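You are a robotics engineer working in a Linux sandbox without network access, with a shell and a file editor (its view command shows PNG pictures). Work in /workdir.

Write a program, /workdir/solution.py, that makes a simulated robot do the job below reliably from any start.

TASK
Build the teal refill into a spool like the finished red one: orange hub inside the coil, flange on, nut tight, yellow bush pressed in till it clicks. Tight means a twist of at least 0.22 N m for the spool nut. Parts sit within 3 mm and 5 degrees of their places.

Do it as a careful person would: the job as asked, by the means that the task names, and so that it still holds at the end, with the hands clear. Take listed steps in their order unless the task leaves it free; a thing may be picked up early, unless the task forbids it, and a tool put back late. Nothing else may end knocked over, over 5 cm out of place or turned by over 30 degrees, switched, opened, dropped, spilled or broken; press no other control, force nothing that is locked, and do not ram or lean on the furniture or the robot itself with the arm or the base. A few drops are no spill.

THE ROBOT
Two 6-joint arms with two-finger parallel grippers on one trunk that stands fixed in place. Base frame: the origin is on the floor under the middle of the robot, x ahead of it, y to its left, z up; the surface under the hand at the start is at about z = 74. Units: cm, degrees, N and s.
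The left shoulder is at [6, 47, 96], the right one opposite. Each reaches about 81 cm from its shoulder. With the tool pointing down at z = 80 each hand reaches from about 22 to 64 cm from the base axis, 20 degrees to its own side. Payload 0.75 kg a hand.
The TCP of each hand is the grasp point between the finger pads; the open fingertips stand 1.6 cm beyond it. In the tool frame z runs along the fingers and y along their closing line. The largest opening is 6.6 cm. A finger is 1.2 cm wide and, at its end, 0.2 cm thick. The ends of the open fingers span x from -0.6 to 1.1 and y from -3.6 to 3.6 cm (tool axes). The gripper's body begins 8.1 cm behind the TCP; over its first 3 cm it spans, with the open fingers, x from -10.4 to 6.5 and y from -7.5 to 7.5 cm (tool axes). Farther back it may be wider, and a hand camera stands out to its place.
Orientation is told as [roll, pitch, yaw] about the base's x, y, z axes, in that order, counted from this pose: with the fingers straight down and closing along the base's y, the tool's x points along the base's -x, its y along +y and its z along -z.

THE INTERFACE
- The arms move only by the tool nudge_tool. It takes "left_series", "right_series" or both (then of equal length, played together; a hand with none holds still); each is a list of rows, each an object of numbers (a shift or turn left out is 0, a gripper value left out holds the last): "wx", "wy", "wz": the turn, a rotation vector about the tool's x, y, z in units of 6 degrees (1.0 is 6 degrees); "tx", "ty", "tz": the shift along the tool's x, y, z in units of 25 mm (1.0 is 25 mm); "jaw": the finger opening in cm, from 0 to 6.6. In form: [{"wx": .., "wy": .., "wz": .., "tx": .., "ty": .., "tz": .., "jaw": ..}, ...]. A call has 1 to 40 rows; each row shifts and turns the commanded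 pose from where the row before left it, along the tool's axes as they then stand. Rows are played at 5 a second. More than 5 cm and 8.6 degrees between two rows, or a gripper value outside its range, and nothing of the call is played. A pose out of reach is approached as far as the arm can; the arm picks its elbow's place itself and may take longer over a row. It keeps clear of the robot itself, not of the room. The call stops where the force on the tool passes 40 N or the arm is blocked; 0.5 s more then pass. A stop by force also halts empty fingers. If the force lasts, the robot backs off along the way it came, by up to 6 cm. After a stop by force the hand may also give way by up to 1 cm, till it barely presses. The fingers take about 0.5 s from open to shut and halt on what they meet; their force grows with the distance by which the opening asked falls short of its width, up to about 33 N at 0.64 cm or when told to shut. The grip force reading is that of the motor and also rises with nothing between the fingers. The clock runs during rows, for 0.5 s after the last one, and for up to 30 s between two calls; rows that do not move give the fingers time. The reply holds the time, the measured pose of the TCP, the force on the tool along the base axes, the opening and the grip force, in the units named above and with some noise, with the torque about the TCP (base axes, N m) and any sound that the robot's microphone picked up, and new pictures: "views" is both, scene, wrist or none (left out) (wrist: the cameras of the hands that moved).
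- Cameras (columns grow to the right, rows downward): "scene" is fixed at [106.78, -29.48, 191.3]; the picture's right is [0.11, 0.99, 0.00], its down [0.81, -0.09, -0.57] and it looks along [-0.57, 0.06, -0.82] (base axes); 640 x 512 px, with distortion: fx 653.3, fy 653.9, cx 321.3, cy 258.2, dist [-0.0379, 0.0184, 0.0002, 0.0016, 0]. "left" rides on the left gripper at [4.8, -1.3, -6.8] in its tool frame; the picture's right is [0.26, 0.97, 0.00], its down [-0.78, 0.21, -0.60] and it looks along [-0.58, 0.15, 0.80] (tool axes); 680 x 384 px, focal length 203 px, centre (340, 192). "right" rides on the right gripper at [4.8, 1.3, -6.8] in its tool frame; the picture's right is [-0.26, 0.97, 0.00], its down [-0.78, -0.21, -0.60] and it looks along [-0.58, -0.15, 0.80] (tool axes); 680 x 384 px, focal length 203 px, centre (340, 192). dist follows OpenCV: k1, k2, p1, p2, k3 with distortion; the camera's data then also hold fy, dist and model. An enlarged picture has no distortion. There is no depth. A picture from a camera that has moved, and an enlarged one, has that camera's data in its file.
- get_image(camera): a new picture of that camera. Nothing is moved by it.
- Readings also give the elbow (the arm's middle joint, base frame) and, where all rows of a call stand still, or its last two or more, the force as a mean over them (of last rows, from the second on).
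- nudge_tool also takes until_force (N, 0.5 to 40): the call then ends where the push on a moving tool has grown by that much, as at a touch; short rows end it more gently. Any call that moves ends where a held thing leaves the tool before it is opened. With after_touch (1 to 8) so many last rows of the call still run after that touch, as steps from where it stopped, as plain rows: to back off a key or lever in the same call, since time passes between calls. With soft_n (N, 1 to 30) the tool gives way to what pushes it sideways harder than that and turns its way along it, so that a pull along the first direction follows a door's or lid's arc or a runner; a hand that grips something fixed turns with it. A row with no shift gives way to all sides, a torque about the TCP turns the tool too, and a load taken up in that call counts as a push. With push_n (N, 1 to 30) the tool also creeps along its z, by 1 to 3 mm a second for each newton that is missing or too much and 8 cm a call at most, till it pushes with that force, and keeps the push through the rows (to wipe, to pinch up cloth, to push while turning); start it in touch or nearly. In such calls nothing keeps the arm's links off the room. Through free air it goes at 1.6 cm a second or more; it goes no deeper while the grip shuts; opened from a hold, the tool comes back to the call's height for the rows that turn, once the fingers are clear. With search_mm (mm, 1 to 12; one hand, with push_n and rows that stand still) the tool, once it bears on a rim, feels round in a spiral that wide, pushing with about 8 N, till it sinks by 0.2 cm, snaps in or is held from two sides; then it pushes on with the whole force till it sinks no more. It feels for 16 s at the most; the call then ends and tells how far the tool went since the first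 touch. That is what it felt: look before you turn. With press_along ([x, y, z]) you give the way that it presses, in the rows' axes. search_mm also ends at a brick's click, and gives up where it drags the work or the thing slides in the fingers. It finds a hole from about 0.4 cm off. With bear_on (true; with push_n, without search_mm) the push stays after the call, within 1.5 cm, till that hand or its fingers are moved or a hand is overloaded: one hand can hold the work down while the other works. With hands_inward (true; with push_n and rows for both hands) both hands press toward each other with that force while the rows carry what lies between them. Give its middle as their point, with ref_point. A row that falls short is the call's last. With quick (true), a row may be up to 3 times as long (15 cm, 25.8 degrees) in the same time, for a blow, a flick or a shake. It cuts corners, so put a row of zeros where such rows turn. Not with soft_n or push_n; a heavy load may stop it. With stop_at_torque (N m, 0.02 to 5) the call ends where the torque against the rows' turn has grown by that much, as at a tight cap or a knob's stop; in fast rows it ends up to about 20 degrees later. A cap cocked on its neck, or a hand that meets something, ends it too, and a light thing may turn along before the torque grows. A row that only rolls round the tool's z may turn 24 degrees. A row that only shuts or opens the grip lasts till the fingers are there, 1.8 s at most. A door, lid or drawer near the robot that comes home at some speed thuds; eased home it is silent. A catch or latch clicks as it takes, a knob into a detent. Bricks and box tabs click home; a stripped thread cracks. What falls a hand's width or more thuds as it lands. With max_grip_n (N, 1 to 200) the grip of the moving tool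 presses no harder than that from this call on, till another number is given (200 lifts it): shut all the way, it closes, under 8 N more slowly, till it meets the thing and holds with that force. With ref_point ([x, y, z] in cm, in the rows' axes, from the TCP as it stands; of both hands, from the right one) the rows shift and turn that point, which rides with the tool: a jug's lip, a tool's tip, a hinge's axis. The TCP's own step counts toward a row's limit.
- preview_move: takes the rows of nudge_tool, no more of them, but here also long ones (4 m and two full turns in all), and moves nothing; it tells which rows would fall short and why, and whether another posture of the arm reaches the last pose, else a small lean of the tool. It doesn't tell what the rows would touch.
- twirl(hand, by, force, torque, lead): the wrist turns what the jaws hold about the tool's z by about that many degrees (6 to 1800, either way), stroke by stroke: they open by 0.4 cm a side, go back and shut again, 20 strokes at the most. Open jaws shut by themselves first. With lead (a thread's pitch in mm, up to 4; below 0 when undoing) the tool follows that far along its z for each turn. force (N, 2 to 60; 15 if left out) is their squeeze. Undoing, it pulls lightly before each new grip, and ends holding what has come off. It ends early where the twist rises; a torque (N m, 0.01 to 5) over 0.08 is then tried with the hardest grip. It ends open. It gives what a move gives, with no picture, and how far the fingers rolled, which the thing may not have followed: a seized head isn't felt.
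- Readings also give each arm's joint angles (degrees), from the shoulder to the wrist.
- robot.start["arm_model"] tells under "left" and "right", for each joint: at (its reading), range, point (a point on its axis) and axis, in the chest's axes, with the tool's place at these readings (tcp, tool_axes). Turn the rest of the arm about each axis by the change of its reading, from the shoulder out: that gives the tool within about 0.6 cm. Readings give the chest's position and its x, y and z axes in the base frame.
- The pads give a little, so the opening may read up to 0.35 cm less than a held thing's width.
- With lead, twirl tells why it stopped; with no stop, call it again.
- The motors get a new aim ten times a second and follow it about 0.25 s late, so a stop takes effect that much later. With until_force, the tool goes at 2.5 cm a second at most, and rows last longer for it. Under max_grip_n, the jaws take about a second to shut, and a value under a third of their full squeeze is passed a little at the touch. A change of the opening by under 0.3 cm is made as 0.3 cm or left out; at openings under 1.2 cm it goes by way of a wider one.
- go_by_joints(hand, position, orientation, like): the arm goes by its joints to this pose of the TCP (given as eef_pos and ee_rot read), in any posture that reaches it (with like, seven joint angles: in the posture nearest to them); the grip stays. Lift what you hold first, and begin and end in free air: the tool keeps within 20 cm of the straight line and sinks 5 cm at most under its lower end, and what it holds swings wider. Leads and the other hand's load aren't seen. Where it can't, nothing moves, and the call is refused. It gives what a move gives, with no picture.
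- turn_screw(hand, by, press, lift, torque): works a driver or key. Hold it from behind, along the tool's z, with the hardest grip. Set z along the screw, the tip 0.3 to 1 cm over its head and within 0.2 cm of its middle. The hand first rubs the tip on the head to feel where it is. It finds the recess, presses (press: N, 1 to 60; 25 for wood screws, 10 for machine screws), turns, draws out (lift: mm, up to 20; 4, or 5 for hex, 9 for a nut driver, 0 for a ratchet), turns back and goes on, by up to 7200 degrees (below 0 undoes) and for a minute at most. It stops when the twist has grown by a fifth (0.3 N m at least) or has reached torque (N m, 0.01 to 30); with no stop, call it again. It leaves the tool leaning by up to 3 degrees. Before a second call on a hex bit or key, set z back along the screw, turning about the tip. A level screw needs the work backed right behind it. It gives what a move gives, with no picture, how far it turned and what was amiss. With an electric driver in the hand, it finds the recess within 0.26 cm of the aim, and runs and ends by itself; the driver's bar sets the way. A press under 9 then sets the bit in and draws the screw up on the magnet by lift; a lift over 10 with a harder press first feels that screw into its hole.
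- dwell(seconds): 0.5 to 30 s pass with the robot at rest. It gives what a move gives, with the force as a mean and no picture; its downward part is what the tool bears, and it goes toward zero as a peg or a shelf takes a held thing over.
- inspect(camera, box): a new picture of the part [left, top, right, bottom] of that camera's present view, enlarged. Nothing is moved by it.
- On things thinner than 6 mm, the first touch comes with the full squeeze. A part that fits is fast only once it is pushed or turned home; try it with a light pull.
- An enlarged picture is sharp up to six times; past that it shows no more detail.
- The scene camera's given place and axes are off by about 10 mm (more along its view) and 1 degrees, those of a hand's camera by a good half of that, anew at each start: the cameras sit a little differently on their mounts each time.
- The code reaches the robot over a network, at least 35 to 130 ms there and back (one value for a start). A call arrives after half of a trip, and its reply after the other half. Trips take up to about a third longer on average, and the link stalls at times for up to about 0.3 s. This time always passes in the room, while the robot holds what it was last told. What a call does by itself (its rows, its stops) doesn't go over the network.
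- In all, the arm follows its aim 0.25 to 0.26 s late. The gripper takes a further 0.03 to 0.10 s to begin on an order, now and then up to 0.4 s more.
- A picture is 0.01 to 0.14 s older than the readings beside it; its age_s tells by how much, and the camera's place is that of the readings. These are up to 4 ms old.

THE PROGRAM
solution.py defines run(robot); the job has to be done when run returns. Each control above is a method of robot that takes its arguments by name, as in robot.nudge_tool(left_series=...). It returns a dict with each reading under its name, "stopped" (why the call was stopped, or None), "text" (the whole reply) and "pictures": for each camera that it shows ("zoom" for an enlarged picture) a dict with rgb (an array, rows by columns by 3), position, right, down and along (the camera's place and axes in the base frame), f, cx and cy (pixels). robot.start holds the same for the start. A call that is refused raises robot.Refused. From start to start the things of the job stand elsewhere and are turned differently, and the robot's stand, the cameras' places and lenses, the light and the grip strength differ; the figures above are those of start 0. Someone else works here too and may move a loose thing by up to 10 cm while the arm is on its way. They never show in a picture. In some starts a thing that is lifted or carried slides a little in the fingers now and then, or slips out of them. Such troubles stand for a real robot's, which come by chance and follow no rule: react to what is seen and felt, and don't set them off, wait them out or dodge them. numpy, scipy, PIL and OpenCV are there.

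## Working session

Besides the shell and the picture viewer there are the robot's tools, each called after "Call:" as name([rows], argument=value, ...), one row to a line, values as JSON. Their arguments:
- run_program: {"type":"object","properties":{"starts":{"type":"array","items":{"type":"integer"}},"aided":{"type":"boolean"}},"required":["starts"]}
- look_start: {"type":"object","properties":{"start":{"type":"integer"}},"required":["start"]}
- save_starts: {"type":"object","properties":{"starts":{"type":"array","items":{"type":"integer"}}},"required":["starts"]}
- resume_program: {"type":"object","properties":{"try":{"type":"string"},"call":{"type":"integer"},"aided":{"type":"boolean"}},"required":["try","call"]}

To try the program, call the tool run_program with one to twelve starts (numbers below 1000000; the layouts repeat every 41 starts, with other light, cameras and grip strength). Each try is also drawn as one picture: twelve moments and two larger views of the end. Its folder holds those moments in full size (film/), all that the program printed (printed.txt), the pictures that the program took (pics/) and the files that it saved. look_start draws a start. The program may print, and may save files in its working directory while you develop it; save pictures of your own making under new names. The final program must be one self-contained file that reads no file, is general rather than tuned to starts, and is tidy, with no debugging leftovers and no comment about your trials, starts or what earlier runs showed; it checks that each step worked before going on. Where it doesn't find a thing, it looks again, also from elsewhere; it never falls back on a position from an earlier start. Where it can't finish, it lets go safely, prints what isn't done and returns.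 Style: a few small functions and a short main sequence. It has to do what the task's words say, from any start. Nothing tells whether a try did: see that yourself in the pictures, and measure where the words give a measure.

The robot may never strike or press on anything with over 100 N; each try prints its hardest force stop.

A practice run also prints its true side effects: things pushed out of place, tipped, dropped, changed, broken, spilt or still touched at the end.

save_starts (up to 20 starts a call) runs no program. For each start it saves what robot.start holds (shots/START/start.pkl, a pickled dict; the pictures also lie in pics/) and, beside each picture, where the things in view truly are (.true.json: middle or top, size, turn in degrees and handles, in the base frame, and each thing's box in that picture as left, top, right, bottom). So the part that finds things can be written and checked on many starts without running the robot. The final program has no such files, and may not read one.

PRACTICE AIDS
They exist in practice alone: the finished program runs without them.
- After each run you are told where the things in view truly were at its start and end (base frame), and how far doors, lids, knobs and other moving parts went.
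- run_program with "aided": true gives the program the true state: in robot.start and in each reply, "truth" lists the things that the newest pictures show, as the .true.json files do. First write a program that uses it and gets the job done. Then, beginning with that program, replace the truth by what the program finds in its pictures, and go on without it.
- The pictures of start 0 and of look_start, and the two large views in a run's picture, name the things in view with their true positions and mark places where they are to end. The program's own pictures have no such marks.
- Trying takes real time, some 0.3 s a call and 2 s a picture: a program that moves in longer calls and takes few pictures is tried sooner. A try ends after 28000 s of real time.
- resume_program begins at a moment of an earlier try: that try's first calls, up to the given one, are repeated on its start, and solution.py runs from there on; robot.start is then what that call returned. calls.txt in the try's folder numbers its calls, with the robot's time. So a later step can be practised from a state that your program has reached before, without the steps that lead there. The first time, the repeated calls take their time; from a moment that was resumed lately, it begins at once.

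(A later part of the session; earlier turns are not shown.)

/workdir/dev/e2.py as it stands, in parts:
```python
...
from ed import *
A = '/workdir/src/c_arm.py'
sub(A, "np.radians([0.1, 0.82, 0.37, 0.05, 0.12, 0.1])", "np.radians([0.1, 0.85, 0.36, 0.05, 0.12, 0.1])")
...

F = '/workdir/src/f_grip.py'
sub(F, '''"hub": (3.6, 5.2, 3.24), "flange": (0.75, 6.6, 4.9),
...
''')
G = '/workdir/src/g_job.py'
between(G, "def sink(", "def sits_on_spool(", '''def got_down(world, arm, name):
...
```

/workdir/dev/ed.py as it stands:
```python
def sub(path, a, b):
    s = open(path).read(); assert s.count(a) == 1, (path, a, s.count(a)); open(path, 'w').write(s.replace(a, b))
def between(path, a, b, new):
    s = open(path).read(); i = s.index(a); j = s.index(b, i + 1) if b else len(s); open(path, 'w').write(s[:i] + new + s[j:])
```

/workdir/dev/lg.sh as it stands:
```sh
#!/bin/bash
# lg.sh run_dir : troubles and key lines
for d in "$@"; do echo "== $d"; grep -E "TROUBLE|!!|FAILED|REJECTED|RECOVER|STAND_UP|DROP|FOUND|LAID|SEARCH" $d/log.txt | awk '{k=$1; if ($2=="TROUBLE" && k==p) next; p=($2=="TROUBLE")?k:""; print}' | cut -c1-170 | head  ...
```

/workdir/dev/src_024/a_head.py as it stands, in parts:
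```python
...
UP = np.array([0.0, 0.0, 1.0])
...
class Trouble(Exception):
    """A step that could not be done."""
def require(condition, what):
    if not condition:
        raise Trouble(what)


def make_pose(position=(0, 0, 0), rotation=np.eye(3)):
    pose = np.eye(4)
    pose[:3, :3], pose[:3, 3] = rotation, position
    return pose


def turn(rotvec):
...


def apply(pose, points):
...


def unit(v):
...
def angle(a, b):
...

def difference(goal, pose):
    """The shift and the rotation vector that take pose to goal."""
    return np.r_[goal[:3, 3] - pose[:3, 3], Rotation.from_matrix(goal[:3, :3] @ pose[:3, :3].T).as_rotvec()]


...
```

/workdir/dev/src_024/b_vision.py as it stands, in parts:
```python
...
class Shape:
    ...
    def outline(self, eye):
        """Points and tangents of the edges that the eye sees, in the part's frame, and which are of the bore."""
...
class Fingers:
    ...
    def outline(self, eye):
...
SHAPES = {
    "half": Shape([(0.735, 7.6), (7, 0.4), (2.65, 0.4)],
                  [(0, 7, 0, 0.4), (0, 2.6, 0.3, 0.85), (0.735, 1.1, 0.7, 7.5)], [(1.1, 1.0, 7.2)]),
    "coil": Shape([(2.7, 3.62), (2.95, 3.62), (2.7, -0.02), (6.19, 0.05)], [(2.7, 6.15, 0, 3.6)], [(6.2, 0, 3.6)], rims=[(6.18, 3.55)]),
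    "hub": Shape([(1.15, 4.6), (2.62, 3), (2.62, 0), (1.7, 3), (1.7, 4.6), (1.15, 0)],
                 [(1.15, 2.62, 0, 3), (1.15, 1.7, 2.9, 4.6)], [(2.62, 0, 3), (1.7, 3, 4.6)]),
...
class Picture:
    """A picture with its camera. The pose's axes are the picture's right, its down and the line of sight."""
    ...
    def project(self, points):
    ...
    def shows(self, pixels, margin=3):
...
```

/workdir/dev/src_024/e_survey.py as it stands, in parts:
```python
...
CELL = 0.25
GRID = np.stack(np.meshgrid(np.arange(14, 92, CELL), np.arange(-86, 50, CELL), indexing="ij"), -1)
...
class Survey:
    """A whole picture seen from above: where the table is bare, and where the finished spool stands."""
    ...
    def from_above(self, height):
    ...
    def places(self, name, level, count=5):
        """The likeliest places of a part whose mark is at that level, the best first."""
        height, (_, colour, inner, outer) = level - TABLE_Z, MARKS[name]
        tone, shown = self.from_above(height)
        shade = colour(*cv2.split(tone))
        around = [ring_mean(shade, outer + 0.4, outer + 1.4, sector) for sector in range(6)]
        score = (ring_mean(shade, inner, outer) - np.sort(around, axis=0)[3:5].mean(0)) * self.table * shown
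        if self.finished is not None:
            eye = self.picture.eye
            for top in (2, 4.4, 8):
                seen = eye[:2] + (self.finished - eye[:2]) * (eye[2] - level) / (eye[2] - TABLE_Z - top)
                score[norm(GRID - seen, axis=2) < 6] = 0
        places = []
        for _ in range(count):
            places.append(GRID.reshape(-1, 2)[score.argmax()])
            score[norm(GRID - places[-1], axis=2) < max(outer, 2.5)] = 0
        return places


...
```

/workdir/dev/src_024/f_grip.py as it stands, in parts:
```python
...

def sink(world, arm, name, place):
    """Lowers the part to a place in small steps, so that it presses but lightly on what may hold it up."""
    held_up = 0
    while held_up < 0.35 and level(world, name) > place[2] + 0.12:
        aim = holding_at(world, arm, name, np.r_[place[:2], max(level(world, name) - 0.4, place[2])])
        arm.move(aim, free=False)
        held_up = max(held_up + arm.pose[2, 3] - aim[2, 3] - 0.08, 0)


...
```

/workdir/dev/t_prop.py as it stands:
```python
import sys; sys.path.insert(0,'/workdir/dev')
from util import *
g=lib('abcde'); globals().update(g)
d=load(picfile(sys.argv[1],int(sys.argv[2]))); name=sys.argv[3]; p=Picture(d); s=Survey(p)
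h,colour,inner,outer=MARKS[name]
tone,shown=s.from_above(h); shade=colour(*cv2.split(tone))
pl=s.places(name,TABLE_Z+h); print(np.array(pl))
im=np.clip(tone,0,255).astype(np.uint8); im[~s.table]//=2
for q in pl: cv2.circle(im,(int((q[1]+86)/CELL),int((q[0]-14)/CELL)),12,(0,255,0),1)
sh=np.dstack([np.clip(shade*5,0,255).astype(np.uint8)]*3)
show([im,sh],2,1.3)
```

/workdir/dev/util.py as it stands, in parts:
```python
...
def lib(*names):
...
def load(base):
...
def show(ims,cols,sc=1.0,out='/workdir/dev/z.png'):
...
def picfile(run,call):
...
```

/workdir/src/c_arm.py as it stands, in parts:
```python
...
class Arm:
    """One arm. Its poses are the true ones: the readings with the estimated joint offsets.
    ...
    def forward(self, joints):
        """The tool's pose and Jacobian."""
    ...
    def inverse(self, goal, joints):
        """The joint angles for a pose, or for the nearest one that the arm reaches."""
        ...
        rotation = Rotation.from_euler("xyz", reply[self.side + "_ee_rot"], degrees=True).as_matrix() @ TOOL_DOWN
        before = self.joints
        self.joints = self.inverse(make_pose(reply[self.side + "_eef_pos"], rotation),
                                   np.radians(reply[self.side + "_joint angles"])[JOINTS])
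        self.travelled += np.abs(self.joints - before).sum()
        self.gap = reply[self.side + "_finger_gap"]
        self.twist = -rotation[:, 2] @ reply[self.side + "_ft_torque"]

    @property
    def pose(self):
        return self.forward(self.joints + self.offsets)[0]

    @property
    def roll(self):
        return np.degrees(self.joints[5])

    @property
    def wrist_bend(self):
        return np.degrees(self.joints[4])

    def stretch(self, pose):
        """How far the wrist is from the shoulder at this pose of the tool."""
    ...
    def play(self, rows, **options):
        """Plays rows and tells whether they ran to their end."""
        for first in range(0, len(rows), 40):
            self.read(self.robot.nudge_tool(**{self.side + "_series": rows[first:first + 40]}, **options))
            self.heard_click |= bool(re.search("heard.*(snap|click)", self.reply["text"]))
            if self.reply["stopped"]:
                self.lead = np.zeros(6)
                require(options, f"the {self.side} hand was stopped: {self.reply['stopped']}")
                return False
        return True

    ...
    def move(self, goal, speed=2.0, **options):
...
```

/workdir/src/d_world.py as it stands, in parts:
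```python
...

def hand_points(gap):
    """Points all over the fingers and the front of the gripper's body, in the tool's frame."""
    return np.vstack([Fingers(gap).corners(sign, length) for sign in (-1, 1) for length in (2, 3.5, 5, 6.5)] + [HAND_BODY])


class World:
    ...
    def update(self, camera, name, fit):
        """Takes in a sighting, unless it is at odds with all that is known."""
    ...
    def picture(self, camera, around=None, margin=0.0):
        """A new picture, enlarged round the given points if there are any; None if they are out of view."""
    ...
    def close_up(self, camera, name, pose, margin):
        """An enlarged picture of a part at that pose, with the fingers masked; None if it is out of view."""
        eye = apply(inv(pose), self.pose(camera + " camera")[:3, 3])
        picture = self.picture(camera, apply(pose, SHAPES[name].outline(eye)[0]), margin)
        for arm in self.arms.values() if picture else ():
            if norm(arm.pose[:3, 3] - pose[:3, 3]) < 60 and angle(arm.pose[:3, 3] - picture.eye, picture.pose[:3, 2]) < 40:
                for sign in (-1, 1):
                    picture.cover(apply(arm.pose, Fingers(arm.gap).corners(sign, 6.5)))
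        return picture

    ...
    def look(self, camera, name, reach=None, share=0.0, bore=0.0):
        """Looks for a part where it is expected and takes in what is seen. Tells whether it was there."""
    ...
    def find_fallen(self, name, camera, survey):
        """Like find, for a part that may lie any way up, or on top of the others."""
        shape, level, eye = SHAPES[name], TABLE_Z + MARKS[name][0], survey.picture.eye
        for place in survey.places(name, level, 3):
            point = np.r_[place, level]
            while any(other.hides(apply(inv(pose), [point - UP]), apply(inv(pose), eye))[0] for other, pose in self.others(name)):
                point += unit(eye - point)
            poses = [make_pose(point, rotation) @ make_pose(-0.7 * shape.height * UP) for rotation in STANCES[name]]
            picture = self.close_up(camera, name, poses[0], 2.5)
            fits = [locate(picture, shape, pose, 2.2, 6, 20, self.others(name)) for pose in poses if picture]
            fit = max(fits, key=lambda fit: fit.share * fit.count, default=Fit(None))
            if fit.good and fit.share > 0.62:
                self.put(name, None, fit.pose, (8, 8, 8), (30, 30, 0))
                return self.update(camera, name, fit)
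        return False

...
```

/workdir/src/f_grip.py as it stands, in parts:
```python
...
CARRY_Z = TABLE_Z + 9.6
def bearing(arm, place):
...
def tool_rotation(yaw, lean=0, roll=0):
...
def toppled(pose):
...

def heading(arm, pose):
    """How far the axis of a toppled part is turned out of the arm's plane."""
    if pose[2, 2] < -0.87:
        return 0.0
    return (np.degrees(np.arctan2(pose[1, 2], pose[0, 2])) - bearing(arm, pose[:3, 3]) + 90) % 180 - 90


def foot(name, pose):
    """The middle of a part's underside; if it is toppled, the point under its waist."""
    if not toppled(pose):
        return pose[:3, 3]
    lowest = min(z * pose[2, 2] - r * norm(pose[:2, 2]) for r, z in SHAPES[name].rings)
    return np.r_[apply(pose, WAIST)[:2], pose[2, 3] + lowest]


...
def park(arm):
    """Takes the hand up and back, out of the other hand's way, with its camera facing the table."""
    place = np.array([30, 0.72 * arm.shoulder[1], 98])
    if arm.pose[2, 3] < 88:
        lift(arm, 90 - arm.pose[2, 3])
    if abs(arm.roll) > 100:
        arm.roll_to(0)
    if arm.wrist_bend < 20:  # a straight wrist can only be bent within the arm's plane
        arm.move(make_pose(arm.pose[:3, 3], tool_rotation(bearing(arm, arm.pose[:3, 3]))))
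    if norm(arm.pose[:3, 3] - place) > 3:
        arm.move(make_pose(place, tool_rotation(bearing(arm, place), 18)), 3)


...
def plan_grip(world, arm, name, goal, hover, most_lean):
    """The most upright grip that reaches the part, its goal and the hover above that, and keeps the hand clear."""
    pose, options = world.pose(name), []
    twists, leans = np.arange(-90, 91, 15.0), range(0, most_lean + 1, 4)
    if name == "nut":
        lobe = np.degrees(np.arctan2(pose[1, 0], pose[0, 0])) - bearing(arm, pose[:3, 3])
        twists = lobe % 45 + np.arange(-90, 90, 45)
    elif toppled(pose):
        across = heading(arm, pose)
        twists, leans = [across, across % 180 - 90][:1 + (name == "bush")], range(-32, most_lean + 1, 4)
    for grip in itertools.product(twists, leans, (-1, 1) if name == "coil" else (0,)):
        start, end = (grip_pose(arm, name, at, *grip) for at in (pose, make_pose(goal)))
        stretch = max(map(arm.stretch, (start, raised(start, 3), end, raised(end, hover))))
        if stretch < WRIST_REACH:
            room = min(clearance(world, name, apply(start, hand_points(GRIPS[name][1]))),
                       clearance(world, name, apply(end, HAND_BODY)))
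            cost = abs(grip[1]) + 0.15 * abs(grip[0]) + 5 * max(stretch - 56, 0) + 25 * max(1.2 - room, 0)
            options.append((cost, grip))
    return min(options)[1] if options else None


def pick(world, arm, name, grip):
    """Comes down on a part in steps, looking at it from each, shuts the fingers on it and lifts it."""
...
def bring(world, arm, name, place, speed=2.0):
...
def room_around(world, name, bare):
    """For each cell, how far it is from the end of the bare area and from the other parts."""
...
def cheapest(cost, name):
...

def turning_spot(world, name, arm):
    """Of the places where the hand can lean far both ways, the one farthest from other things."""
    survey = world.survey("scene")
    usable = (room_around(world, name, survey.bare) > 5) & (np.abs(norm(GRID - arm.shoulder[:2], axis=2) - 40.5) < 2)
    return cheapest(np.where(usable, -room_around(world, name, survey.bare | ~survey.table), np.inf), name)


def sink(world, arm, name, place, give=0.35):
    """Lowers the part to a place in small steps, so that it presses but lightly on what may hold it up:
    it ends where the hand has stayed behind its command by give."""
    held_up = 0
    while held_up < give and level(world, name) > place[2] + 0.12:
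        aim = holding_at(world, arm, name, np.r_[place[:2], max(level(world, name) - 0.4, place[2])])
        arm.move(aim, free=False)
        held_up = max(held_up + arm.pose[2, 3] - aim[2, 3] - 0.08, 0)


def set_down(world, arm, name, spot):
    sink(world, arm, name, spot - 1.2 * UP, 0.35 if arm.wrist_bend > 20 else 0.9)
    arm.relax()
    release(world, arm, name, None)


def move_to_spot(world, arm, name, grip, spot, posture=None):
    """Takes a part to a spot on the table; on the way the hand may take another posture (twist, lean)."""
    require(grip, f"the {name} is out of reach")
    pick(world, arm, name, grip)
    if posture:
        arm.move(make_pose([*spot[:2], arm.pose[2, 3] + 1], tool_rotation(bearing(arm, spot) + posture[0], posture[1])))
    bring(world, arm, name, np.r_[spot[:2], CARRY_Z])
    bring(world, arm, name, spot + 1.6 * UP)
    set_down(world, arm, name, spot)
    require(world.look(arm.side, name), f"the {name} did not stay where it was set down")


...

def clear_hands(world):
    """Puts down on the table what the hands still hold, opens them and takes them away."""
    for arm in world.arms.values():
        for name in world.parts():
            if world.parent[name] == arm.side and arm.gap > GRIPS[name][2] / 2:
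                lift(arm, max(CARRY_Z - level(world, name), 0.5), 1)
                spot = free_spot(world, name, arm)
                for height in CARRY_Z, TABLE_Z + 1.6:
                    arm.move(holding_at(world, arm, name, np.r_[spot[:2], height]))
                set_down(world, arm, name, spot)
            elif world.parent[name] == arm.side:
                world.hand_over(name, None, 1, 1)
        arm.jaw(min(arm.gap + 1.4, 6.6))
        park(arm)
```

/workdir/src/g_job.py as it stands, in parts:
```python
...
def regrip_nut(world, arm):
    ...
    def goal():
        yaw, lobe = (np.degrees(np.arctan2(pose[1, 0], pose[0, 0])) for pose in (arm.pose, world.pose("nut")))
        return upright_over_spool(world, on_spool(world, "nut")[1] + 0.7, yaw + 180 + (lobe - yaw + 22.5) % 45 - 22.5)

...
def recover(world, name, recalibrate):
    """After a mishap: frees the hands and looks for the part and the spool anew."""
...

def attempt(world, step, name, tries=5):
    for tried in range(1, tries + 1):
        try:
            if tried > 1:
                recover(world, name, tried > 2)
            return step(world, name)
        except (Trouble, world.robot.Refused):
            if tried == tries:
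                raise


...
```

View /workdir/dev/z.png

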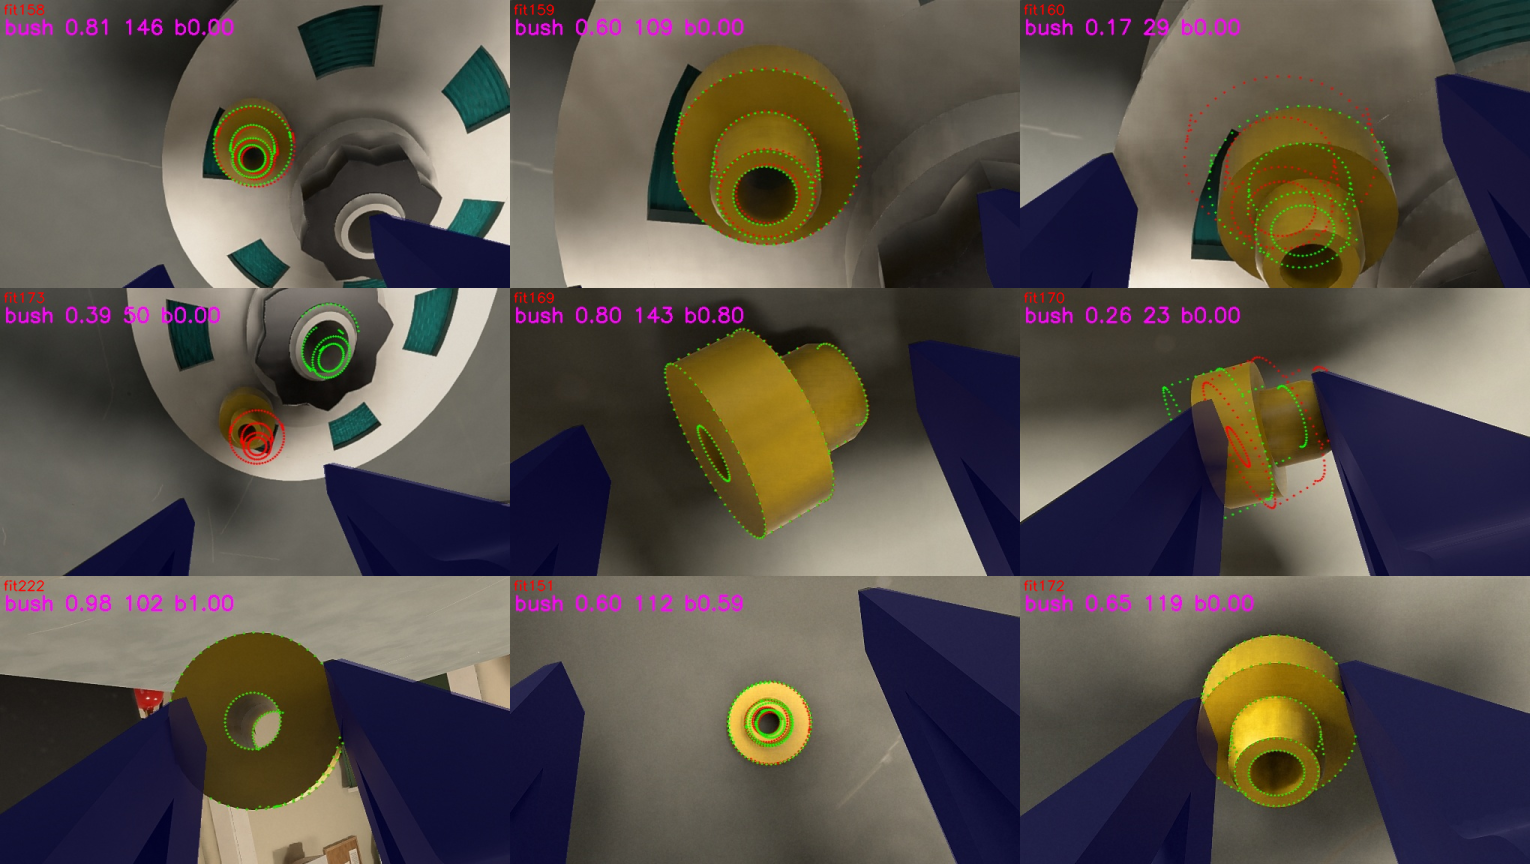

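```bash
cd /workdir && grep -l "out of reach" runs/0{19,2?}_*/log.txt | tr '\n' ' '; grep -h "hand out of reach" runs/0{19,21,22,23}_*/log.txt | cut -c1-200 | head -5; cat > dev/t_lean.py <<'E'
import sys; sys.path.insert(0,'/workdir/dev')
from util import *
g=lib('abcdef'); globals().update(g)
class R: start=pickle.load(open(sorted(glob.glob('/workdir/shots/*/start.pkl'))[0],'rb'))
arm=Arm(R,'right')
for Rr in (36,42,48,52):
  for side in (45,60,90,105):
    out=[]
    for lean in (-39,51):
      for z in (75.5,87.6):
        place=arm.shoulder+[Rr,0,0]; place[2]=z
        q=arm.inverse(make_pose(place,tool_rotation(0)),arm.at)
        tw=side if lean<0 else side-180
        for s in np.linspace(0,1,6):
            P=make_pose(place,turn(s*difference(make_pose(rotation=tool_rotation(tw,lean)),make_pose(rotation=tool_rotation(0)))[3:])@tool_rotation(0)); q=arm.inverse(P,q)
        out.append('%4.0f %4.0f %4.0f st%2.0f e%.1f'%(*np.degrees(q[3:]),arm.stretch(P),norm(difference(P,arm.forward(q)[0]))))
    print(Rr,side,' | '.join(out))
E
python3 dev/t_lean.py
```

```text
runs/019_start7/log.txt runs/024_start1/log.txt runs/024_start18/log.txt runs/024_start3/log.txt runs/025_start2/log.txt [161]   !! nudge_tool {}  ["left hand out of reach, approached as far as the arm can: row 1 (row 1: the arm can't take that pose from this posture; short by 0.0 cm and 3.0 degree"]
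36 45  -21   78  -23 st46 e0.0 |  -21   92  -28 st46 e0.0 |  -24   90  158 st49 e0.0 |  -25  103  153 st48 e0.0
36 60  -28   71  -29 st44 e0.0 |  -27   86  -36 st44 e0.0 |  -32   83  154 st46 e0.0 |  -32   95  146 st46 e0.0
36 90  -46   56  -36 st38 e0.0 |  -39   70  -50 st39 e0.0 |  -51   66  151 st40 e0.0 |  -47   78  137 st39 e0.0
36 105  -57   48  -37 st35 e0.0 |  -46   61  -56 st36 e0.0 |  -64   58  153 st36 e0.0 |  -56   68  135 st36 e0.0
42 45  -21   87  -27 st52 e0.0 |  -22  100  -33 st52 e0.0 |  -26  101  152 st55 e0.0 |  -27  111  147 st54 e0.0
42 60  -28   79  -34 st50 e0.0 |  -28   92  -41 st50 e0.0 |  -33   91  147 st52 e0.0 |  -34  102  140 st52 e0.0
42 90  -44   61  -44 st44 e0.0 |  -39   73  -56 st44 e0.0 |  -50   71  142 st45 e0.0 |  -48   80  131 st45 e0.0
42 105  -53   52  -47 st41 e0.0 |  -45   63  -63 st41 e0.0 |  -62   61  143 st42 e0.0 |  -56   69  128 st41 e0.0
48 45  -22  100  -34 st58 e0.0 |  -24  112  -39 st58 e0.0 |  -29  117  142 st61 e7.3 |  -33  126  135 st60 e0.4
48 60  -28   89  -41 st56 e0.0 |  -29  101  -47 st56 e0.0 |  -35  102  138 st58 e0.0 |  -37  111  131 st58 e0.0
48 90  -41   67  -53 st50 e0.0 |  -38   78  -62 st50 e0.0 |  -50   76  133 st51 e0.0 |  -48   84  123 st51 e0.0
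48 105  -49   56  -57 st47 e0.0 |  -43   67  -69 st47 e0.0 |  -60   64  133 st47 e0.0 |  -55   71  120 st47 e0.0
52 45  -32  126  -53 st62 e17.7 |  -26  121  -45 st62 e2.1 |  -29  117  142 st64 e10.2 |  -34  121  134 st64 e4.9
52 60  -29  100  -48 st60 e2.5 |  -31  112  -55 st60 e0.0 |  -39  115  127 st62 e13.8 |  -40  119  123 st61 e1.2
52 90  -40   73  -59 st54 e0.0 |  -38   83  -67 st54 e0.0 |  -49   80  126 st55 e0.0 |  -48   88  117 st54 e0.0
52 105  -47   60  -63 st50 e0.0 |  -42   70  -74 st51 e0.0 |  -58   66  126 st51 e0.0 |  -54   74  115 st50 e0.0
```

```bash
cd /workdir && python3 - <<'E'
import sys; sys.path.insert(0,'/workdir/dev')
from util import *
g=lib('abcde'); globals().update(g)
ims=[]
for run,call in [('025_start3',401),('025_start1',440),('025_start2',444),('024_start2',198)]:
    d=load(picfile(run,call)); s=Survey(Picture(d)); tone,_=s.from_above(0); im=np.clip(tone,0,255).astype(np.uint8); im[~s.bare]//=2
    for r in (38,52): cv2.circle(im,(int((-47+86)/CELL),int((6-14)/CELL)),int(r/CELL),(0,255,0),1)
    ims.append(im)
show(ims,2,1.2)
E
```

```text
(no output)
```

View /workdir/dev/z.png

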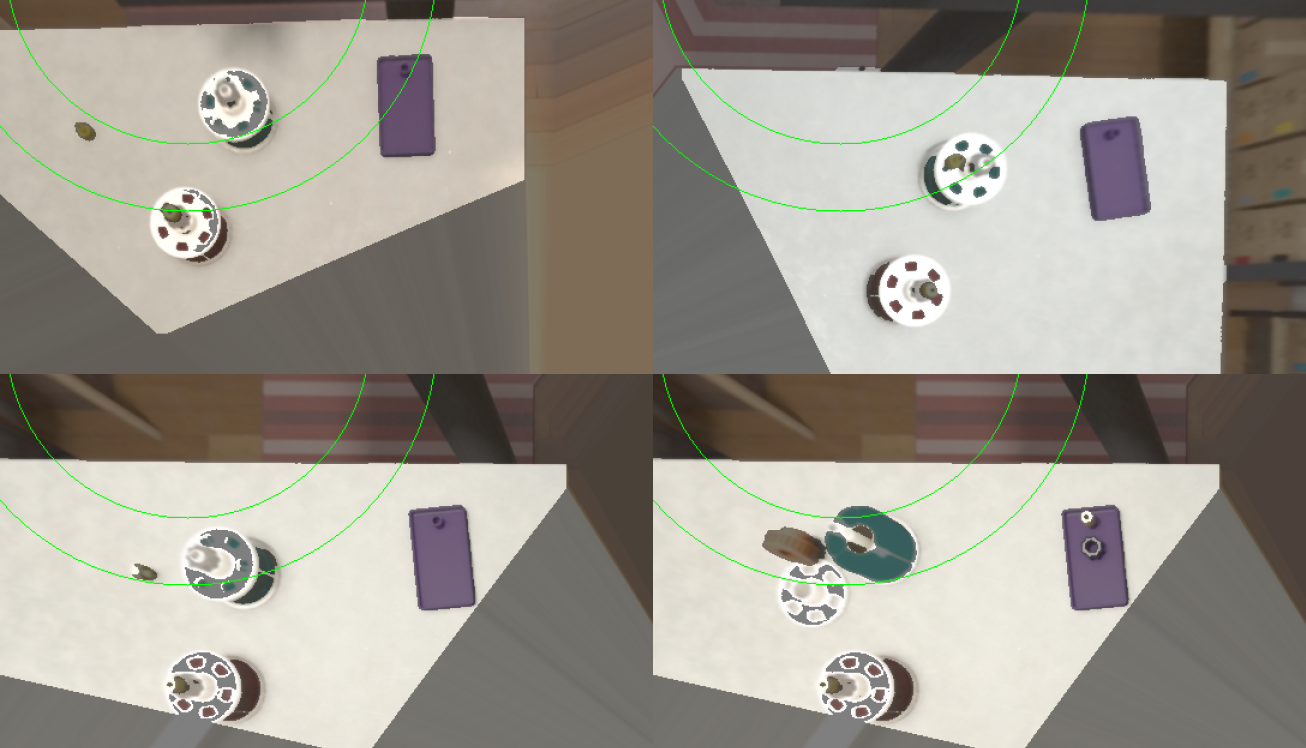

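```bash
cd /workdir && awk -F'[][]' '$2>=150 && $2<=166' runs/019_start7/log.txt | cut -c1-150 | head -20; python3 - <<'E'
import sys; sys.path.insert(0,'dev')
from ed import *
f='src/f_grip.py'
between(f,'def heading(','def foot(','''def heading(arm, pose):
    """How far the top of a lying part points out of the arm's plane; 0 for one that stands on an end."""
    if abs(pose[2, 2]) > 0.8:
        return 0.0
    return wrap(np.degrees(np.arctan2(pose[1, 2], pose[0, 2])) - bearing(arm, pose[:3, 3]), 360)


''')
sub(f,'''    if arm.wrist_bend < 20:  # a straight wrist can only be bent within the arm's plane
        arm.move(make_pose(arm.pose[:3, 3], tool_rotation(bearing(arm, arm.pose[:3, 3]))))
''','')
sub(f,", 0.35 if arm.wrist_bend > 20 else 0.9)",")")
sub(f,'''def sink(world, arm, name, place, give=0.35):
    """Lowers the part to a place in small steps, so that it presses but lightly on what may hold it up:
    it ends where the hand has stayed behind its command by give."""
    held_up = 0
    while held_up < give and''','''def sink(world, arm, name, place):
    """Lowers the part to a place in small steps, so that it presses but lightly on what may hold it up."""
    held_up = 0
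    while held_up < 0.35 and''')
sub(f,'''    twists, leans = np.arange(-90, 91, 15.0), range(0, most_lean + 1, 4)
''','''    twists, across = np.arange(-90, 91, 15.0), wrap(heading(arm, pose), 180)
    leans = range(-32 * toppled(pose), most_lean + 1, 4)
''')
sub(f,'''    elif toppled(pose):
        across = heading(arm, pose)
        twists, leans = [across, across % 180 - 90][:1 + (name == "bush")], range(-32, most_lean + 1, 4)
''','''    elif across:
        twists = [across, wrap(across + 90, 180)] if name == "bush" else [across]
''')
sub(f,"0.15 * abs(grip[0]) +","0.15 * abs(grip[0] - across) +")
between(f,'def turning_spot(','def sink(','''def turning_spot(world, name, arm):
    """A place with room beside it for a hand that leans far over, and that side (90: to the arm's left)."""
    survey, out = world.survey("scene"), GRID - arm.shoulder[:2]
    usable = (room_around(world, name, survey.bare) > 5) & (np.abs(norm(out, axis=2) - 44) < 6)
    room, costs = room_around(world, name, survey.bare | ~survey.table), {}
    for side in -90, 90:
        line = GRID + np.reshape([0, 8, 15], (3, 1, 1, 1)) * unit(out) @ turn(np.radians(side) * UP)[:2, :2].T
        cells = np.clip((line - GRID[0, 0]) / CELL, 0, np.array(room.shape) - 1).astype(int)
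        lacking = np.maximum(10 - room[cells[..., 0], cells[..., 1]].min(0), 0)
        costs[side] = np.where(usable, 20 * lacking + norm(GRID - world.pose(name)[:2, 3], axis=2), np.inf)
    side = min(costs, key=lambda side: costs[side].min())
    return cheapest(costs[side], name), side


''')
between(f,'def move_to_spot(','def clear_hands(','''def hold_over(arm, spot, twist=0, lean=0):
    arm.move(make_pose([*spot[:2], CARRY_Z + 4], tool_rotation(bearing(arm, spot) + twist, lean)))


def move_to_spot(world, arm, name, grip, spot, posture=None):
    """Takes a part to a spot on the table; on the way the hand may take another posture (twist, lean)."""
    require(grip, f"the {name} is out of reach")
    pick(world, arm, name, grip)
    if posture:
        hold_over(arm, spot)
        hold_over(arm, spot, *posture)
    bring(world, arm, name, np.r_[spot[:2], CARRY_Z])
    bring(world, arm, name, spot + 1.6 * UP)
    set_down(world, arm, name, spot)
    if posture:
        hold_over(arm, spot)
    require(world.look(arm.side, name), f"the {name} did not stay where it was set down")


def next_turn(world, arm, name, spot, side):
    """The grip and the posture for one move of a toppled part: onto the spot with its top to the free side,
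    or from there a quarter turn toward upright, with the hand leaning to that side both times."""
    pose = world.pose(name)
    tilt, top = angle(pose[:3, 2], UP), heading(arm, pose) or side
    if norm((pose[:3, 3] - spot)[:2]) > 4 or abs(side - top) > 15:
        grip = plan_grip(world, arm, name, spot, 3, 44)
        return grip, grip and (np.clip(wrap(grip[0] + side - top, 360), -110, 110), grip[1])
    if tilt > 150:
        return (-side, 51, 0), (side, -39)
    tip = tilt - 90 * (tilt > 105)
    return (top, 6 - tip / 2, 0), (-side, 6 + tip / 2)


def stand_up(world, name):
    for arm in world.arms["right"], world.arms["left"]:
        spot, side = turning_spot(world, name, arm)
        if plan_grip(world, arm, name, spot, 3, 44):
            break
    for _ in range(6):
        grip, posture = next_turn(world, arm, name, spot, side)
        move_to_spot(world, arm, name, grip, spot, posture)
        if not toppled(world.pose(name)):
            return park(arm)
    raise Trouble(f"the {name} does not stand up")


''')
sub('src/a_head.py','''def difference(''','''def wrap(degrees, period):
    return (degrees + period / 2) % period - period / 2


def difference(''')
f='src/c_arm.py'
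sub(f,'''    @property
    def wrist_bend(self):
        return np.degrees(self.joints[4])

''','')
sub(f,'''            if self.reply["stopped"]:
                self.lead = np.zeros(6)
                require(options, f"the {self.side} hand was stopped: {self.reply['stopped']}")
''','''            if self.reply["stopped"] or "hand out of reach" in self.reply["text"]:
                self.lead = np.zeros(6)
                require(options, f"the {self.side} hand fell short: {self.reply['stopped'] or 'out of reach'}")
''')
f='src/g_job.py'
sub(f,"yaw + 180 + (lobe - yaw + 22.5) % 45 - 22.5)","yaw + 180 + wrap(lobe - yaw, 45))")
sub(f,"tries=5):","tries=8):")
sub(f,"recover(world, name, tried > 2)","recover(world, name, tried % 3 == 1)")
f='src/e_survey.py'
sub(f,"* self.table * shown","* (0.4 + 0.6 * self.table) * shown")
f='src/d_world.py'
sub(f,"            if fit.good and fit.share > 0.62:\n","""            if fit.count > 70 and fit.share > 0.68 and picture.shows(picture.project(rim(shape, fit.pose))).mean() > 0.8:
""")
sub(f,'''def hand_points(gap):''','''def rim(shape, pose):
    """Points on a part's outline as seen from above."""
    return apply(pose, shape.outline(99 * UP)[0])


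def hand_points(gap):''')
E
grep -n "def rim" -A3 src/d_world.py; python3 dev/t_prop.py 025_start18 110 hub
```

```text
[150]    fit049 wrist hub sh0.86 n187 b0.82 reach0.9 d[ 0.02  0.01 -0.  ] tilt[0.24 0.46]
[152]    fit050 wrist hub sh0.83 n180 b0.84 reach0.9 d[-0.01 -0.01  0.01] tilt[-0.5  -1.08]
[154]    fit051 wrist hub sh0.86 n186 b0.84 reach0.9 d[-0.01  0.01  0.  ] tilt[0.74 0.35]
[154] SET_DOWN left hub [38.75  2.25 74.  ]
[160]    settle 5: [-0.03  0.07 -0.28] -> [-0.02  0.04 -0.27] [ 0.8  0.5 -0.3]
[161]   !! nudge_tool {}  ["left hand out of reach, approached as far as the arm can: row 1 (row 1: the arm can't take that pose from this posture; sh
[164]    fit052 wrist hub sh0.77 n229 b0.80 reach1.8 d[-0.46  0.51 -0.14] tilt[-0.34 -0.12]
[166] PICK right hub (np.float64(0.0), 8, 0)
18:def rim(shape, pose):
19-    """Points on a part's outline as seen from above."""
20-    return apply(pose, shape.outline(99 * UP)[0])
21-
[[ 32.75   3.25]
 [ 49.5  -33.  ]
 [ 35.25   4.  ]
 [ 43.   -50.75]
 [ 74.75 -36.75]]
```

```bash
cd /workdir && python3 - <<'E'
import sys; sys.path.insert(0,'dev')
from ed import *
f='src/d_world.py'
between(f,'def rim(','def hand_points(','''def edge_points(name, pose, eye):
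    return apply(pose, SHAPES[name].outline(apply(inv(pose), eye))[0])


''')
sub(f,'''        eye = apply(inv(pose), self.pose(camera + " camera")[:3, 3])
        picture = self.picture(camera, apply(pose, SHAPES[name].outline(eye)[0]), margin)
''','''        picture = self.picture(camera, edge_points(name, pose, self.pose(camera + " camera")[:3, 3]), margin)
''')
sub(f,'''            if fit.count > 70 and fit.share > 0.68 and picture.shows(picture.project(rim(shape, fit.pose))).mean() > 0.8:
''','''            if fit.count > 70 and fit.share > 0.68 and picture.shows(picture.project(edge_points(name, fit.pose, eye))).mean() > 0.8:
''')
f='src/f_grip.py'
between(f,'''    tilt, top = angle(pose[:3, 2], UP), heading''','''    tip = tilt - 90''','''    tilt, top = angle(pose[:3, 2], UP), heading(arm, pose)
    askew = side - top if top else 0
    if norm((pose[:3, 3] - spot)[:2]) > 4 or abs(askew) > 15:
        grip = plan_grip(world, arm, name, spot, 3, 44)
        return grip, grip and (np.clip(wrap(grip[0] + askew, 360), -110, 110), grip[1])
    if not top:
        return (-side, 51, 0), (side, -39)
''')
E
dev/build.sh abcdefg dev/debug.py dev/drop.py
```

```text
(no output)
```

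Call:
run_program(starts=[1,2,3,18], aided=true)

```text
start 1: the program ran to its end; ended at 1005 s after 723 calls; force stops 0; side effects: none; picture: runs/026_start1/film.png
truly, at the start (base frame, cm): empty spool half middle [47.5, -23.9, 77.8], turned -85.0 degrees; teal refill coil middle [53.9, -6.6, 75.8], turned -75.0 degrees; orange hub middle [53.2, 12.5, 76.7], turned -81.0 degrees; top flange middle [48.5, -49.1, 74.9], turned 71.0 degrees; spool nut middle [46.0, 11.4, 75.1], turned -81.0 degrees; yellow bush middle [40.6, 10.6, 75.5], turned -81.0 degrees; purple parts tray middle [47.7, 11.7, 74.7], turned -81.0 degrees
truly, at the end (base frame, cm): empty spool half middle [50.4, -22.4, 77.8], turned 75.0 degrees; teal refill coil middle [50.4, -22.3, 76.2], turned 77.0 degrees; orange hub middle [50.4, -22.4, 77.3], turned 22.0 degrees; top flange middle [50.4, -22.3, 78.9], turned -99.0 degrees; spool nut middle [50.4, -22.4, 80.5], turned 10.0 degrees; yellow bush middle [50.4, -22.4, 81.6], turned 141.0 degrees; purple parts tray middle [47.8, 11.7, 74.7], turned -81.0 degrees

start 2: the program ran to its end; ended at 811 s after 577 calls; force stops 0; side effects: none; picture: runs/026_start2/film.png
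truly, at the start (base frame, cm): empty spool half middle [53.5, -32.4, 77.8], turned 97.0 degrees; teal refill coil middle [54.0, -7.7, 75.8], turned 86.0 degrees; orange hub middle [58.4, 7.7, 76.7], turned -84.0 degrees; top flange middle [60.2, -50.0, 74.9], turned -81.0 degrees; spool nut middle [51.2, 7.0, 75.1], turned -84.0 degrees; yellow bush middle [45.8, 6.4, 75.5], turned -84.0 degrees; purple parts tray middle [52.9, 7.2, 74.7], turned -84.0 degrees
truly, at the end (base frame, cm): empty spool half middle [55.2, -32.7, 77.8], turned -84.0 degrees; teal refill coil middle [55.2, -32.7, 76.2], turned -115.0 degrees; orange hub middle [55.3, -32.8, 77.3], turned 27.0 degrees; top flange middle [55.3, -32.8, 78.9], turned 130.0 degrees; spool nut middle [55.2, -32.7, 80.5], turned 31.0 degrees; yellow bush middle [55.2, -32.7, 81.6], turned 85.0 degrees; purple parts tray middle [53.0, 7.1, 74.7], turned -83.0 degrees

start 3: the program ran to its end; ended at 1013 s after 715 calls; force stops 6, the hardest at 176 N; side effects: none; picture: runs/026_start3/film.png
truly, at the start (base frame, cm): empty spool half middle [37.0, -37.8, 77.8], turned 178.0 degrees; teal refill coil middle [44.0, -19.5, 75.8], turned 41.0 degrees; orange hub middle [42.3, -2.5, 76.7], turned -89.0 degrees; top flange middle [38.6, -61.7, 74.9], turned -115.0 degrees; spool nut middle [35.0, -2.7, 75.1], turned -89.0 degrees; yellow bush middle [29.6, -2.9, 75.5], turned -89.0 degrees; purple parts tray middle [36.8, -2.7, 74.7], turned -89.0 degrees
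truly, at the end (base frame, cm): empty spool half middle [41.6, -36.9, 77.8], turned -4.0 degrees; teal refill coil middle [41.6, -36.9, 76.2], turned -158.0 degrees; orange hub middle [41.7, -36.8, 77.3], turned 8.0 degrees; top flange middle [41.7, -36.7, 78.9], turned 25.0 degrees; spool nut middle [41.6, -36.9, 80.5], turned 25.0 degrees; yellow bush middle [41.6, -36.9, 81.6], turned 83.0 degrees; purple parts tray middle [36.8, -2.7, 74.7], turned -88.0 degrees; finished red spool middle [62.1, -46.6, 78.3], turned -97.0 degrees

start 18: the program ran to its end; ended at 1001 s after 661 calls; force stops 0; side effects: none; picture: runs/026_start18/film.png
truly, at the start (base frame, cm): empty spool half middle [51.1, -33.0, 77.8], turned -90.0 degrees; teal refill coil middle [52.3, -15.0, 75.8], turned 172.0 degrees; orange hub middle [53.7, 2.1, 76.7], turned -84.0 degrees; top flange middle [43.3, -54.4, 74.9], turned -74.0 degrees; spool nut middle [46.4, 1.3, 75.1], turned -84.0 degrees; yellow bush middle [41.1, 0.7, 75.5], turned -84.0 degrees; purple parts tray middle [48.2, 1.5, 74.7], turned -84.0 degrees; finished red spool middle [70.9, -42.3, 78.3], turned -67.0 degrees
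truly, at the end (base frame, cm): empty spool half middle [52.2, -33.2, 77.8], turned 75.0 degrees; teal refill coil middle [52.2, -33.3, 76.2], turned -41.0 degrees; orange hub middle [52.3, -33.3, 77.3], turned 10.0 degrees; top flange middle [52.3, -33.3, 78.9], turned 134.0 degrees; spool nut middle [52.2, -33.2, 80.5], turned 31.0 degrees; yellow bush middle [52.2, -33.2, 81.6], turned 129.0 degrees; purple parts tray middle [48.3, 1.6, 74.7], turned -84.0 degrees
```

```bash
cd /workdir; N=40 dev/lg.sh runs/026_start3 | cut -c1-190;  N=22 dev/lg.sh runs/026_start1 runs/026_start2 runs/026_start18 | cut -c1-130
```

```text
== runs/026_start3
[78] DROP hub off 1.9
[80] TROUBLE in put_on the hub slipped out of the fingers
[80] RECOVER hub False
[84] SEARCH hub
[86]    FOUND hub [ 49.03 -56.48  76.47] tilt 0 TRUE [48.7, -56.6, 76.3] foot 74.0 tilt 0 yaw -144.0
[296]       REJECTED right half
[330]   !! nudge_tool {'push_n': 22} stopped in row 3 (right hand): the force on the tool passed its limit at 40 N (the readings are from after the []
[374]   !! nudge_tool {'push_n': 22} stopped in row 3 (right hand): the force on the tool passed its limit at 40 N (the readings are from after the []
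[377]   !! nudge_tool {'push_n': 12} stopped in row 5 (right hand): the force on the tool passed its limit at 40 N (the readings are from after the []
[397]   !! nudge_tool {'push_n': 12} stopped in row 15 (right hand): the force on the tool passed its limit at 176 N (the readings are from after t []
[411]   !! nudge_tool {'push_n': 22} stopped in row 3 (right hand): the force on the tool passed its limit at 40 N (the readings are from after the []
[442] DROP bush off 1.2
[444] TROUBLE in put_on the bush slipped out of the fingers
[444] RECOVER bush False
[448] SEARCH bush
[450]    FOUND bush [ 40.2  -41.16  79.38] tilt 179 TRUE [40.1, -41.0, 79.4] foot 78.4 tilt 180 yaw 100.0
[452] STAND_UP bush
[477]   !! nudge_tool {} stopped in row 3 (right hand): the force on the tool passed its limit at 40 N (the readings are from after the []
[477] TROUBLE in set_down the right hand fell short: stopped in row 3 (right hand): the force on the tool passed its limit at 40 N (the readings are from after the stop);
[477] RECOVER bush False
[495] SEARCH bush
[497]    FOUND bush [ 42.5  -55.98  74.85] tilt 179 TRUE [42.4, -55.8, 75.0] foot 74.0 tilt 180 yaw 80.0
[499] STAND_UP bush
[503] TROUBLE in pick the bush is not where it was
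[503] RECOVER bush True
[519] SEARCH bush
[521]    FOUND bush [ 42.39 -56.12  74.71] tilt 179 TRUE [42.4, -55.8, 75.0] foot 74.0 tilt 180 yaw 80.0
[523] STAND_UP bush
[558]    LAID bush [ 50.76 -64.42  74.73] tilt 180 TRUE [50.7, -64.2, 75.0] foot 74.0 tilt 180 yaw 73.0
[593]    LAID bush [ 50.32 -64.56  75.15] tilt 90 TRUE [50.0, -64.3, 75.2] foot 73.5 tilt 90 yaw -24.0
[623]    LAID bush [ 50.73 -63.97  74.95] tilt 90 TRUE [50.5, -63.7, 75.2] foot 73.5 tilt 90 yaw 158.0
[657]    LAID bush [ 50.87 -64.33  74.67] tilt 1 TRUE [50.7, -64.1, 75.0] foot 74.0 tilt 0 yaw 46.0
[704]   !! nudge_tool {'push_n': 12}  ['heard: snap']
  twists: | 0.23 | 0.05 0.03 0.02 0.21 0.04 0.23 0.06 -0.07 0.22 0.29 0.21 | 0.13 | 0.04 | 0.05 0.02 -0.05 0.16 0.08 0.28 0.26 -0.00 -0.05 0.28 -0.10 | 0.05 0.04 0.21 0.01 0.04 0.21 0.03 0.2
== runs/026_start1
[42]   !! nudge_tool {} stopped in row 4 (right hand): the held thing left the tool; the commanded pose is now the measured one []
[42] TROUBLE in pick the right hand fell short: stopped in row 4 (right hand): the held thing left the tool; the commanded pose is
[42] RECOVER coil False
[46] SEARCH coil
[48]    FOUND coil [53.93 -7.4  75.74] tilt 0 TRUE [53.5, -6.9, 75.8] foot 74.0 tilt 0 yaw -73.0
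[111]    LAID hub [34.31 -2.32 76.62] tilt 0 TRUE [34.3, -1.3, 76.3] foot 74.0 tilt 0 yaw -104.0
[135] DROP hub off 4.5
[137] TROUBLE in put_on the hub slipped out of the fingers
[137] RECOVER hub False
[141] SEARCH hub
[143]    FOUND hub [ 48.33 -28.75  80.48] tilt 0 TRUE [48.1, -28.3, 80.3] foot 78.0 tilt 0 yaw -144.0
[275]   !! nudge_tool {'push_n': 5, 'search_mm': 4} stopped in row 6 (right hand): it sank and bears again, or is held from two si
[319]    LAID nut [33.86 -2.1  74.44] tilt 1 TRUE [33.5, -1.8, 74.7] foot 74.0 tilt 0 yaw -108.0
[461]    LAID bush [32.53 -2.01 75.06] tilt 0 TRUE [32.3, -1.3, 75.0] foot 74.0 tilt 0 yaw -74.0
[482] DROP bush off 1.2
[484] TROUBLE in put_on the bush slipped out of the fingers
[484] RECOVER bush False
[488] SEARCH bush
[490]    FOUND bush [ 49.46 -27.35  79.31] tilt 180 TRUE [49.3, -27.2, 79.4] foot 78.4 tilt 180 yaw 78.0
[492] STAND_UP bush
[528]    LAID bush [ 47.26 -41.01  74.76] tilt 179 TRUE [47.0, -40.9, 75.0] foot 74.0 tilt 180 yaw 58.0
[560]    LAID bush [ 47.22 -41.42  74.82] tilt 90 TRUE [47.0, -41.3, 75.2] foot 73.5 tilt 90 yaw -176.0
  twists: | 0.12 | 0.19 | 0.13 | 0.36 | 0.19 0.40 0.44 0.40 0.55 0.45 0.53 
== runs/026_start2
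[49]   !! nudge_tool {} stopped in row 10 (right hand): the held thing left the tool; the commanded pose is now the measured one [
[49] TROUBLE in lower the right hand fell short: stopped in row 10 (right hand): the held thing left the tool; the commanded pose 
[49] RECOVER coil False
[53] SEARCH coil
[55]    FOUND coil [ 55.39 -31.6   76.69] tilt 5 TRUE [54.7, -31.6, 76.7] foot 74.2 tilt 5 yaw 67.0
[129]    LAID hub [39.43 -2.85 76.41] tilt 0 TRUE [38.4, -3.0, 76.3] foot 74.0 tilt 0 yaw -99.0
[148] DROP hub off 4.6
[150] TROUBLE in put_on the hub slipped out of the fingers
[150] RECOVER hub False
[154] SEARCH hub
[156]    FOUND hub [ 53.49 -36.17  80.56] tilt 0 TRUE [52.6, -36.5, 80.3] foot 78.0 tilt 0 yaw -149.0
[275]    LAID nut [39.22 -2.01 74.5 ] tilt 1 TRUE [38.1, -2.2, 74.7] foot 74.0 tilt 0 yaw -100.0
[424]    LAID bush [38.21 -1.95 75.02] tilt 0 TRUE [37.2, -2.0, 75.0] foot 74.0 tilt 0 yaw -97.0
[440] DROP bush off 2.9
[442] TROUBLE in put_on the bush slipped out of the fingers
[442] RECOVER bush False
[446] SEARCH bush
[448]    FOUND bush [ 42.72 -64.14  75.14] tilt 90 TRUE [41.9, -64.1, 75.2] foot 73.5 tilt 90 yaw 149.0
[450] STAND_UP bush
[479]    LAID bush [ 55.23 -54.86  75.3 ] tilt 90 TRUE [54.3, -54.9, 75.2] foot 73.5 tilt 90 yaw 172.0
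[514]    LAID bush [ 55.78 -55.44  75.05] tilt 0 TRUE [55.0, -55.4, 75.0] foot 74.0 tilt 0 yaw 56.0
[566]   !! nudge_tool {'push_n': 20}  ['heard: snap']
  twists: | 0.01 | 0.10 | 0.15 | 0.45 | 0.00 0.08 0.23 0.21 0.36 0.39 0.61 
== runs/026_start18
[39]   !! nudge_tool {} stopped in row 5 (right hand): the held thing left the tool; the commanded pose is now the measured one []
[39] TROUBLE in pick the right hand fell short: stopped in row 5 (right hand): the held thing left the tool; the commanded pose is
[39] RECOVER coil False
[43] SEARCH coil
[45]    FOUND coil [ 52.24 -15.44  75.76] tilt 0 TRUE [51.8, -15.3, 75.8] foot 74.0 tilt 0 yaw 171.0
[117]    LAID hub [33.85 -5.9  76.37] tilt 0 TRUE [33.7, -5.3, 76.3] foot 74.0 tilt 0 yaw -105.0
[129]   !! nudge_tool {} stopped in row 5 (right hand): the held thing left the tool; the commanded pose is now the measured one [
[129] TROUBLE in pick the right hand fell short: stopped in row 5 (right hand): the held thing left the tool; the commanded pose i
[129] RECOVER hub False
[143] SEARCH hub
[145]    FOUND hub [38.44 -9.79 76.44] tilt 0 TRUE [37.9, -9.7, 76.3] foot 74.0 tilt 0 yaw -116.0
[166] DROP hub off 1.9
[168] TROUBLE in put_on the hub slipped out of the fingers
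[168] RECOVER hub False
[172] SEARCH hub
[174]    FOUND hub [ 48.29 -51.25  76.89] tilt 0 TRUE [47.5, -51.4, 76.7] foot 74.4 tilt 0 yaw -148.0
[285]   !! nudge_tool {'push_n': 5, 'search_mm': 4} stopped in row 6 (right hand): it sank and bears again, or is held from two si
[334]       REJECTED right half
[388] TROUBLE in regrip_nut the nut is not seen on the spindle
[388] RECOVER nut False
[439] DROP bush off 1.2
[441] TROUBLE in put_on the bush slipped out of the fingers
  twists: | 0.12 | 0.12 | 0.08 | 0.44 | | 0.03 0.08 0.33 0.38 0.46 0.49 0.58 
```

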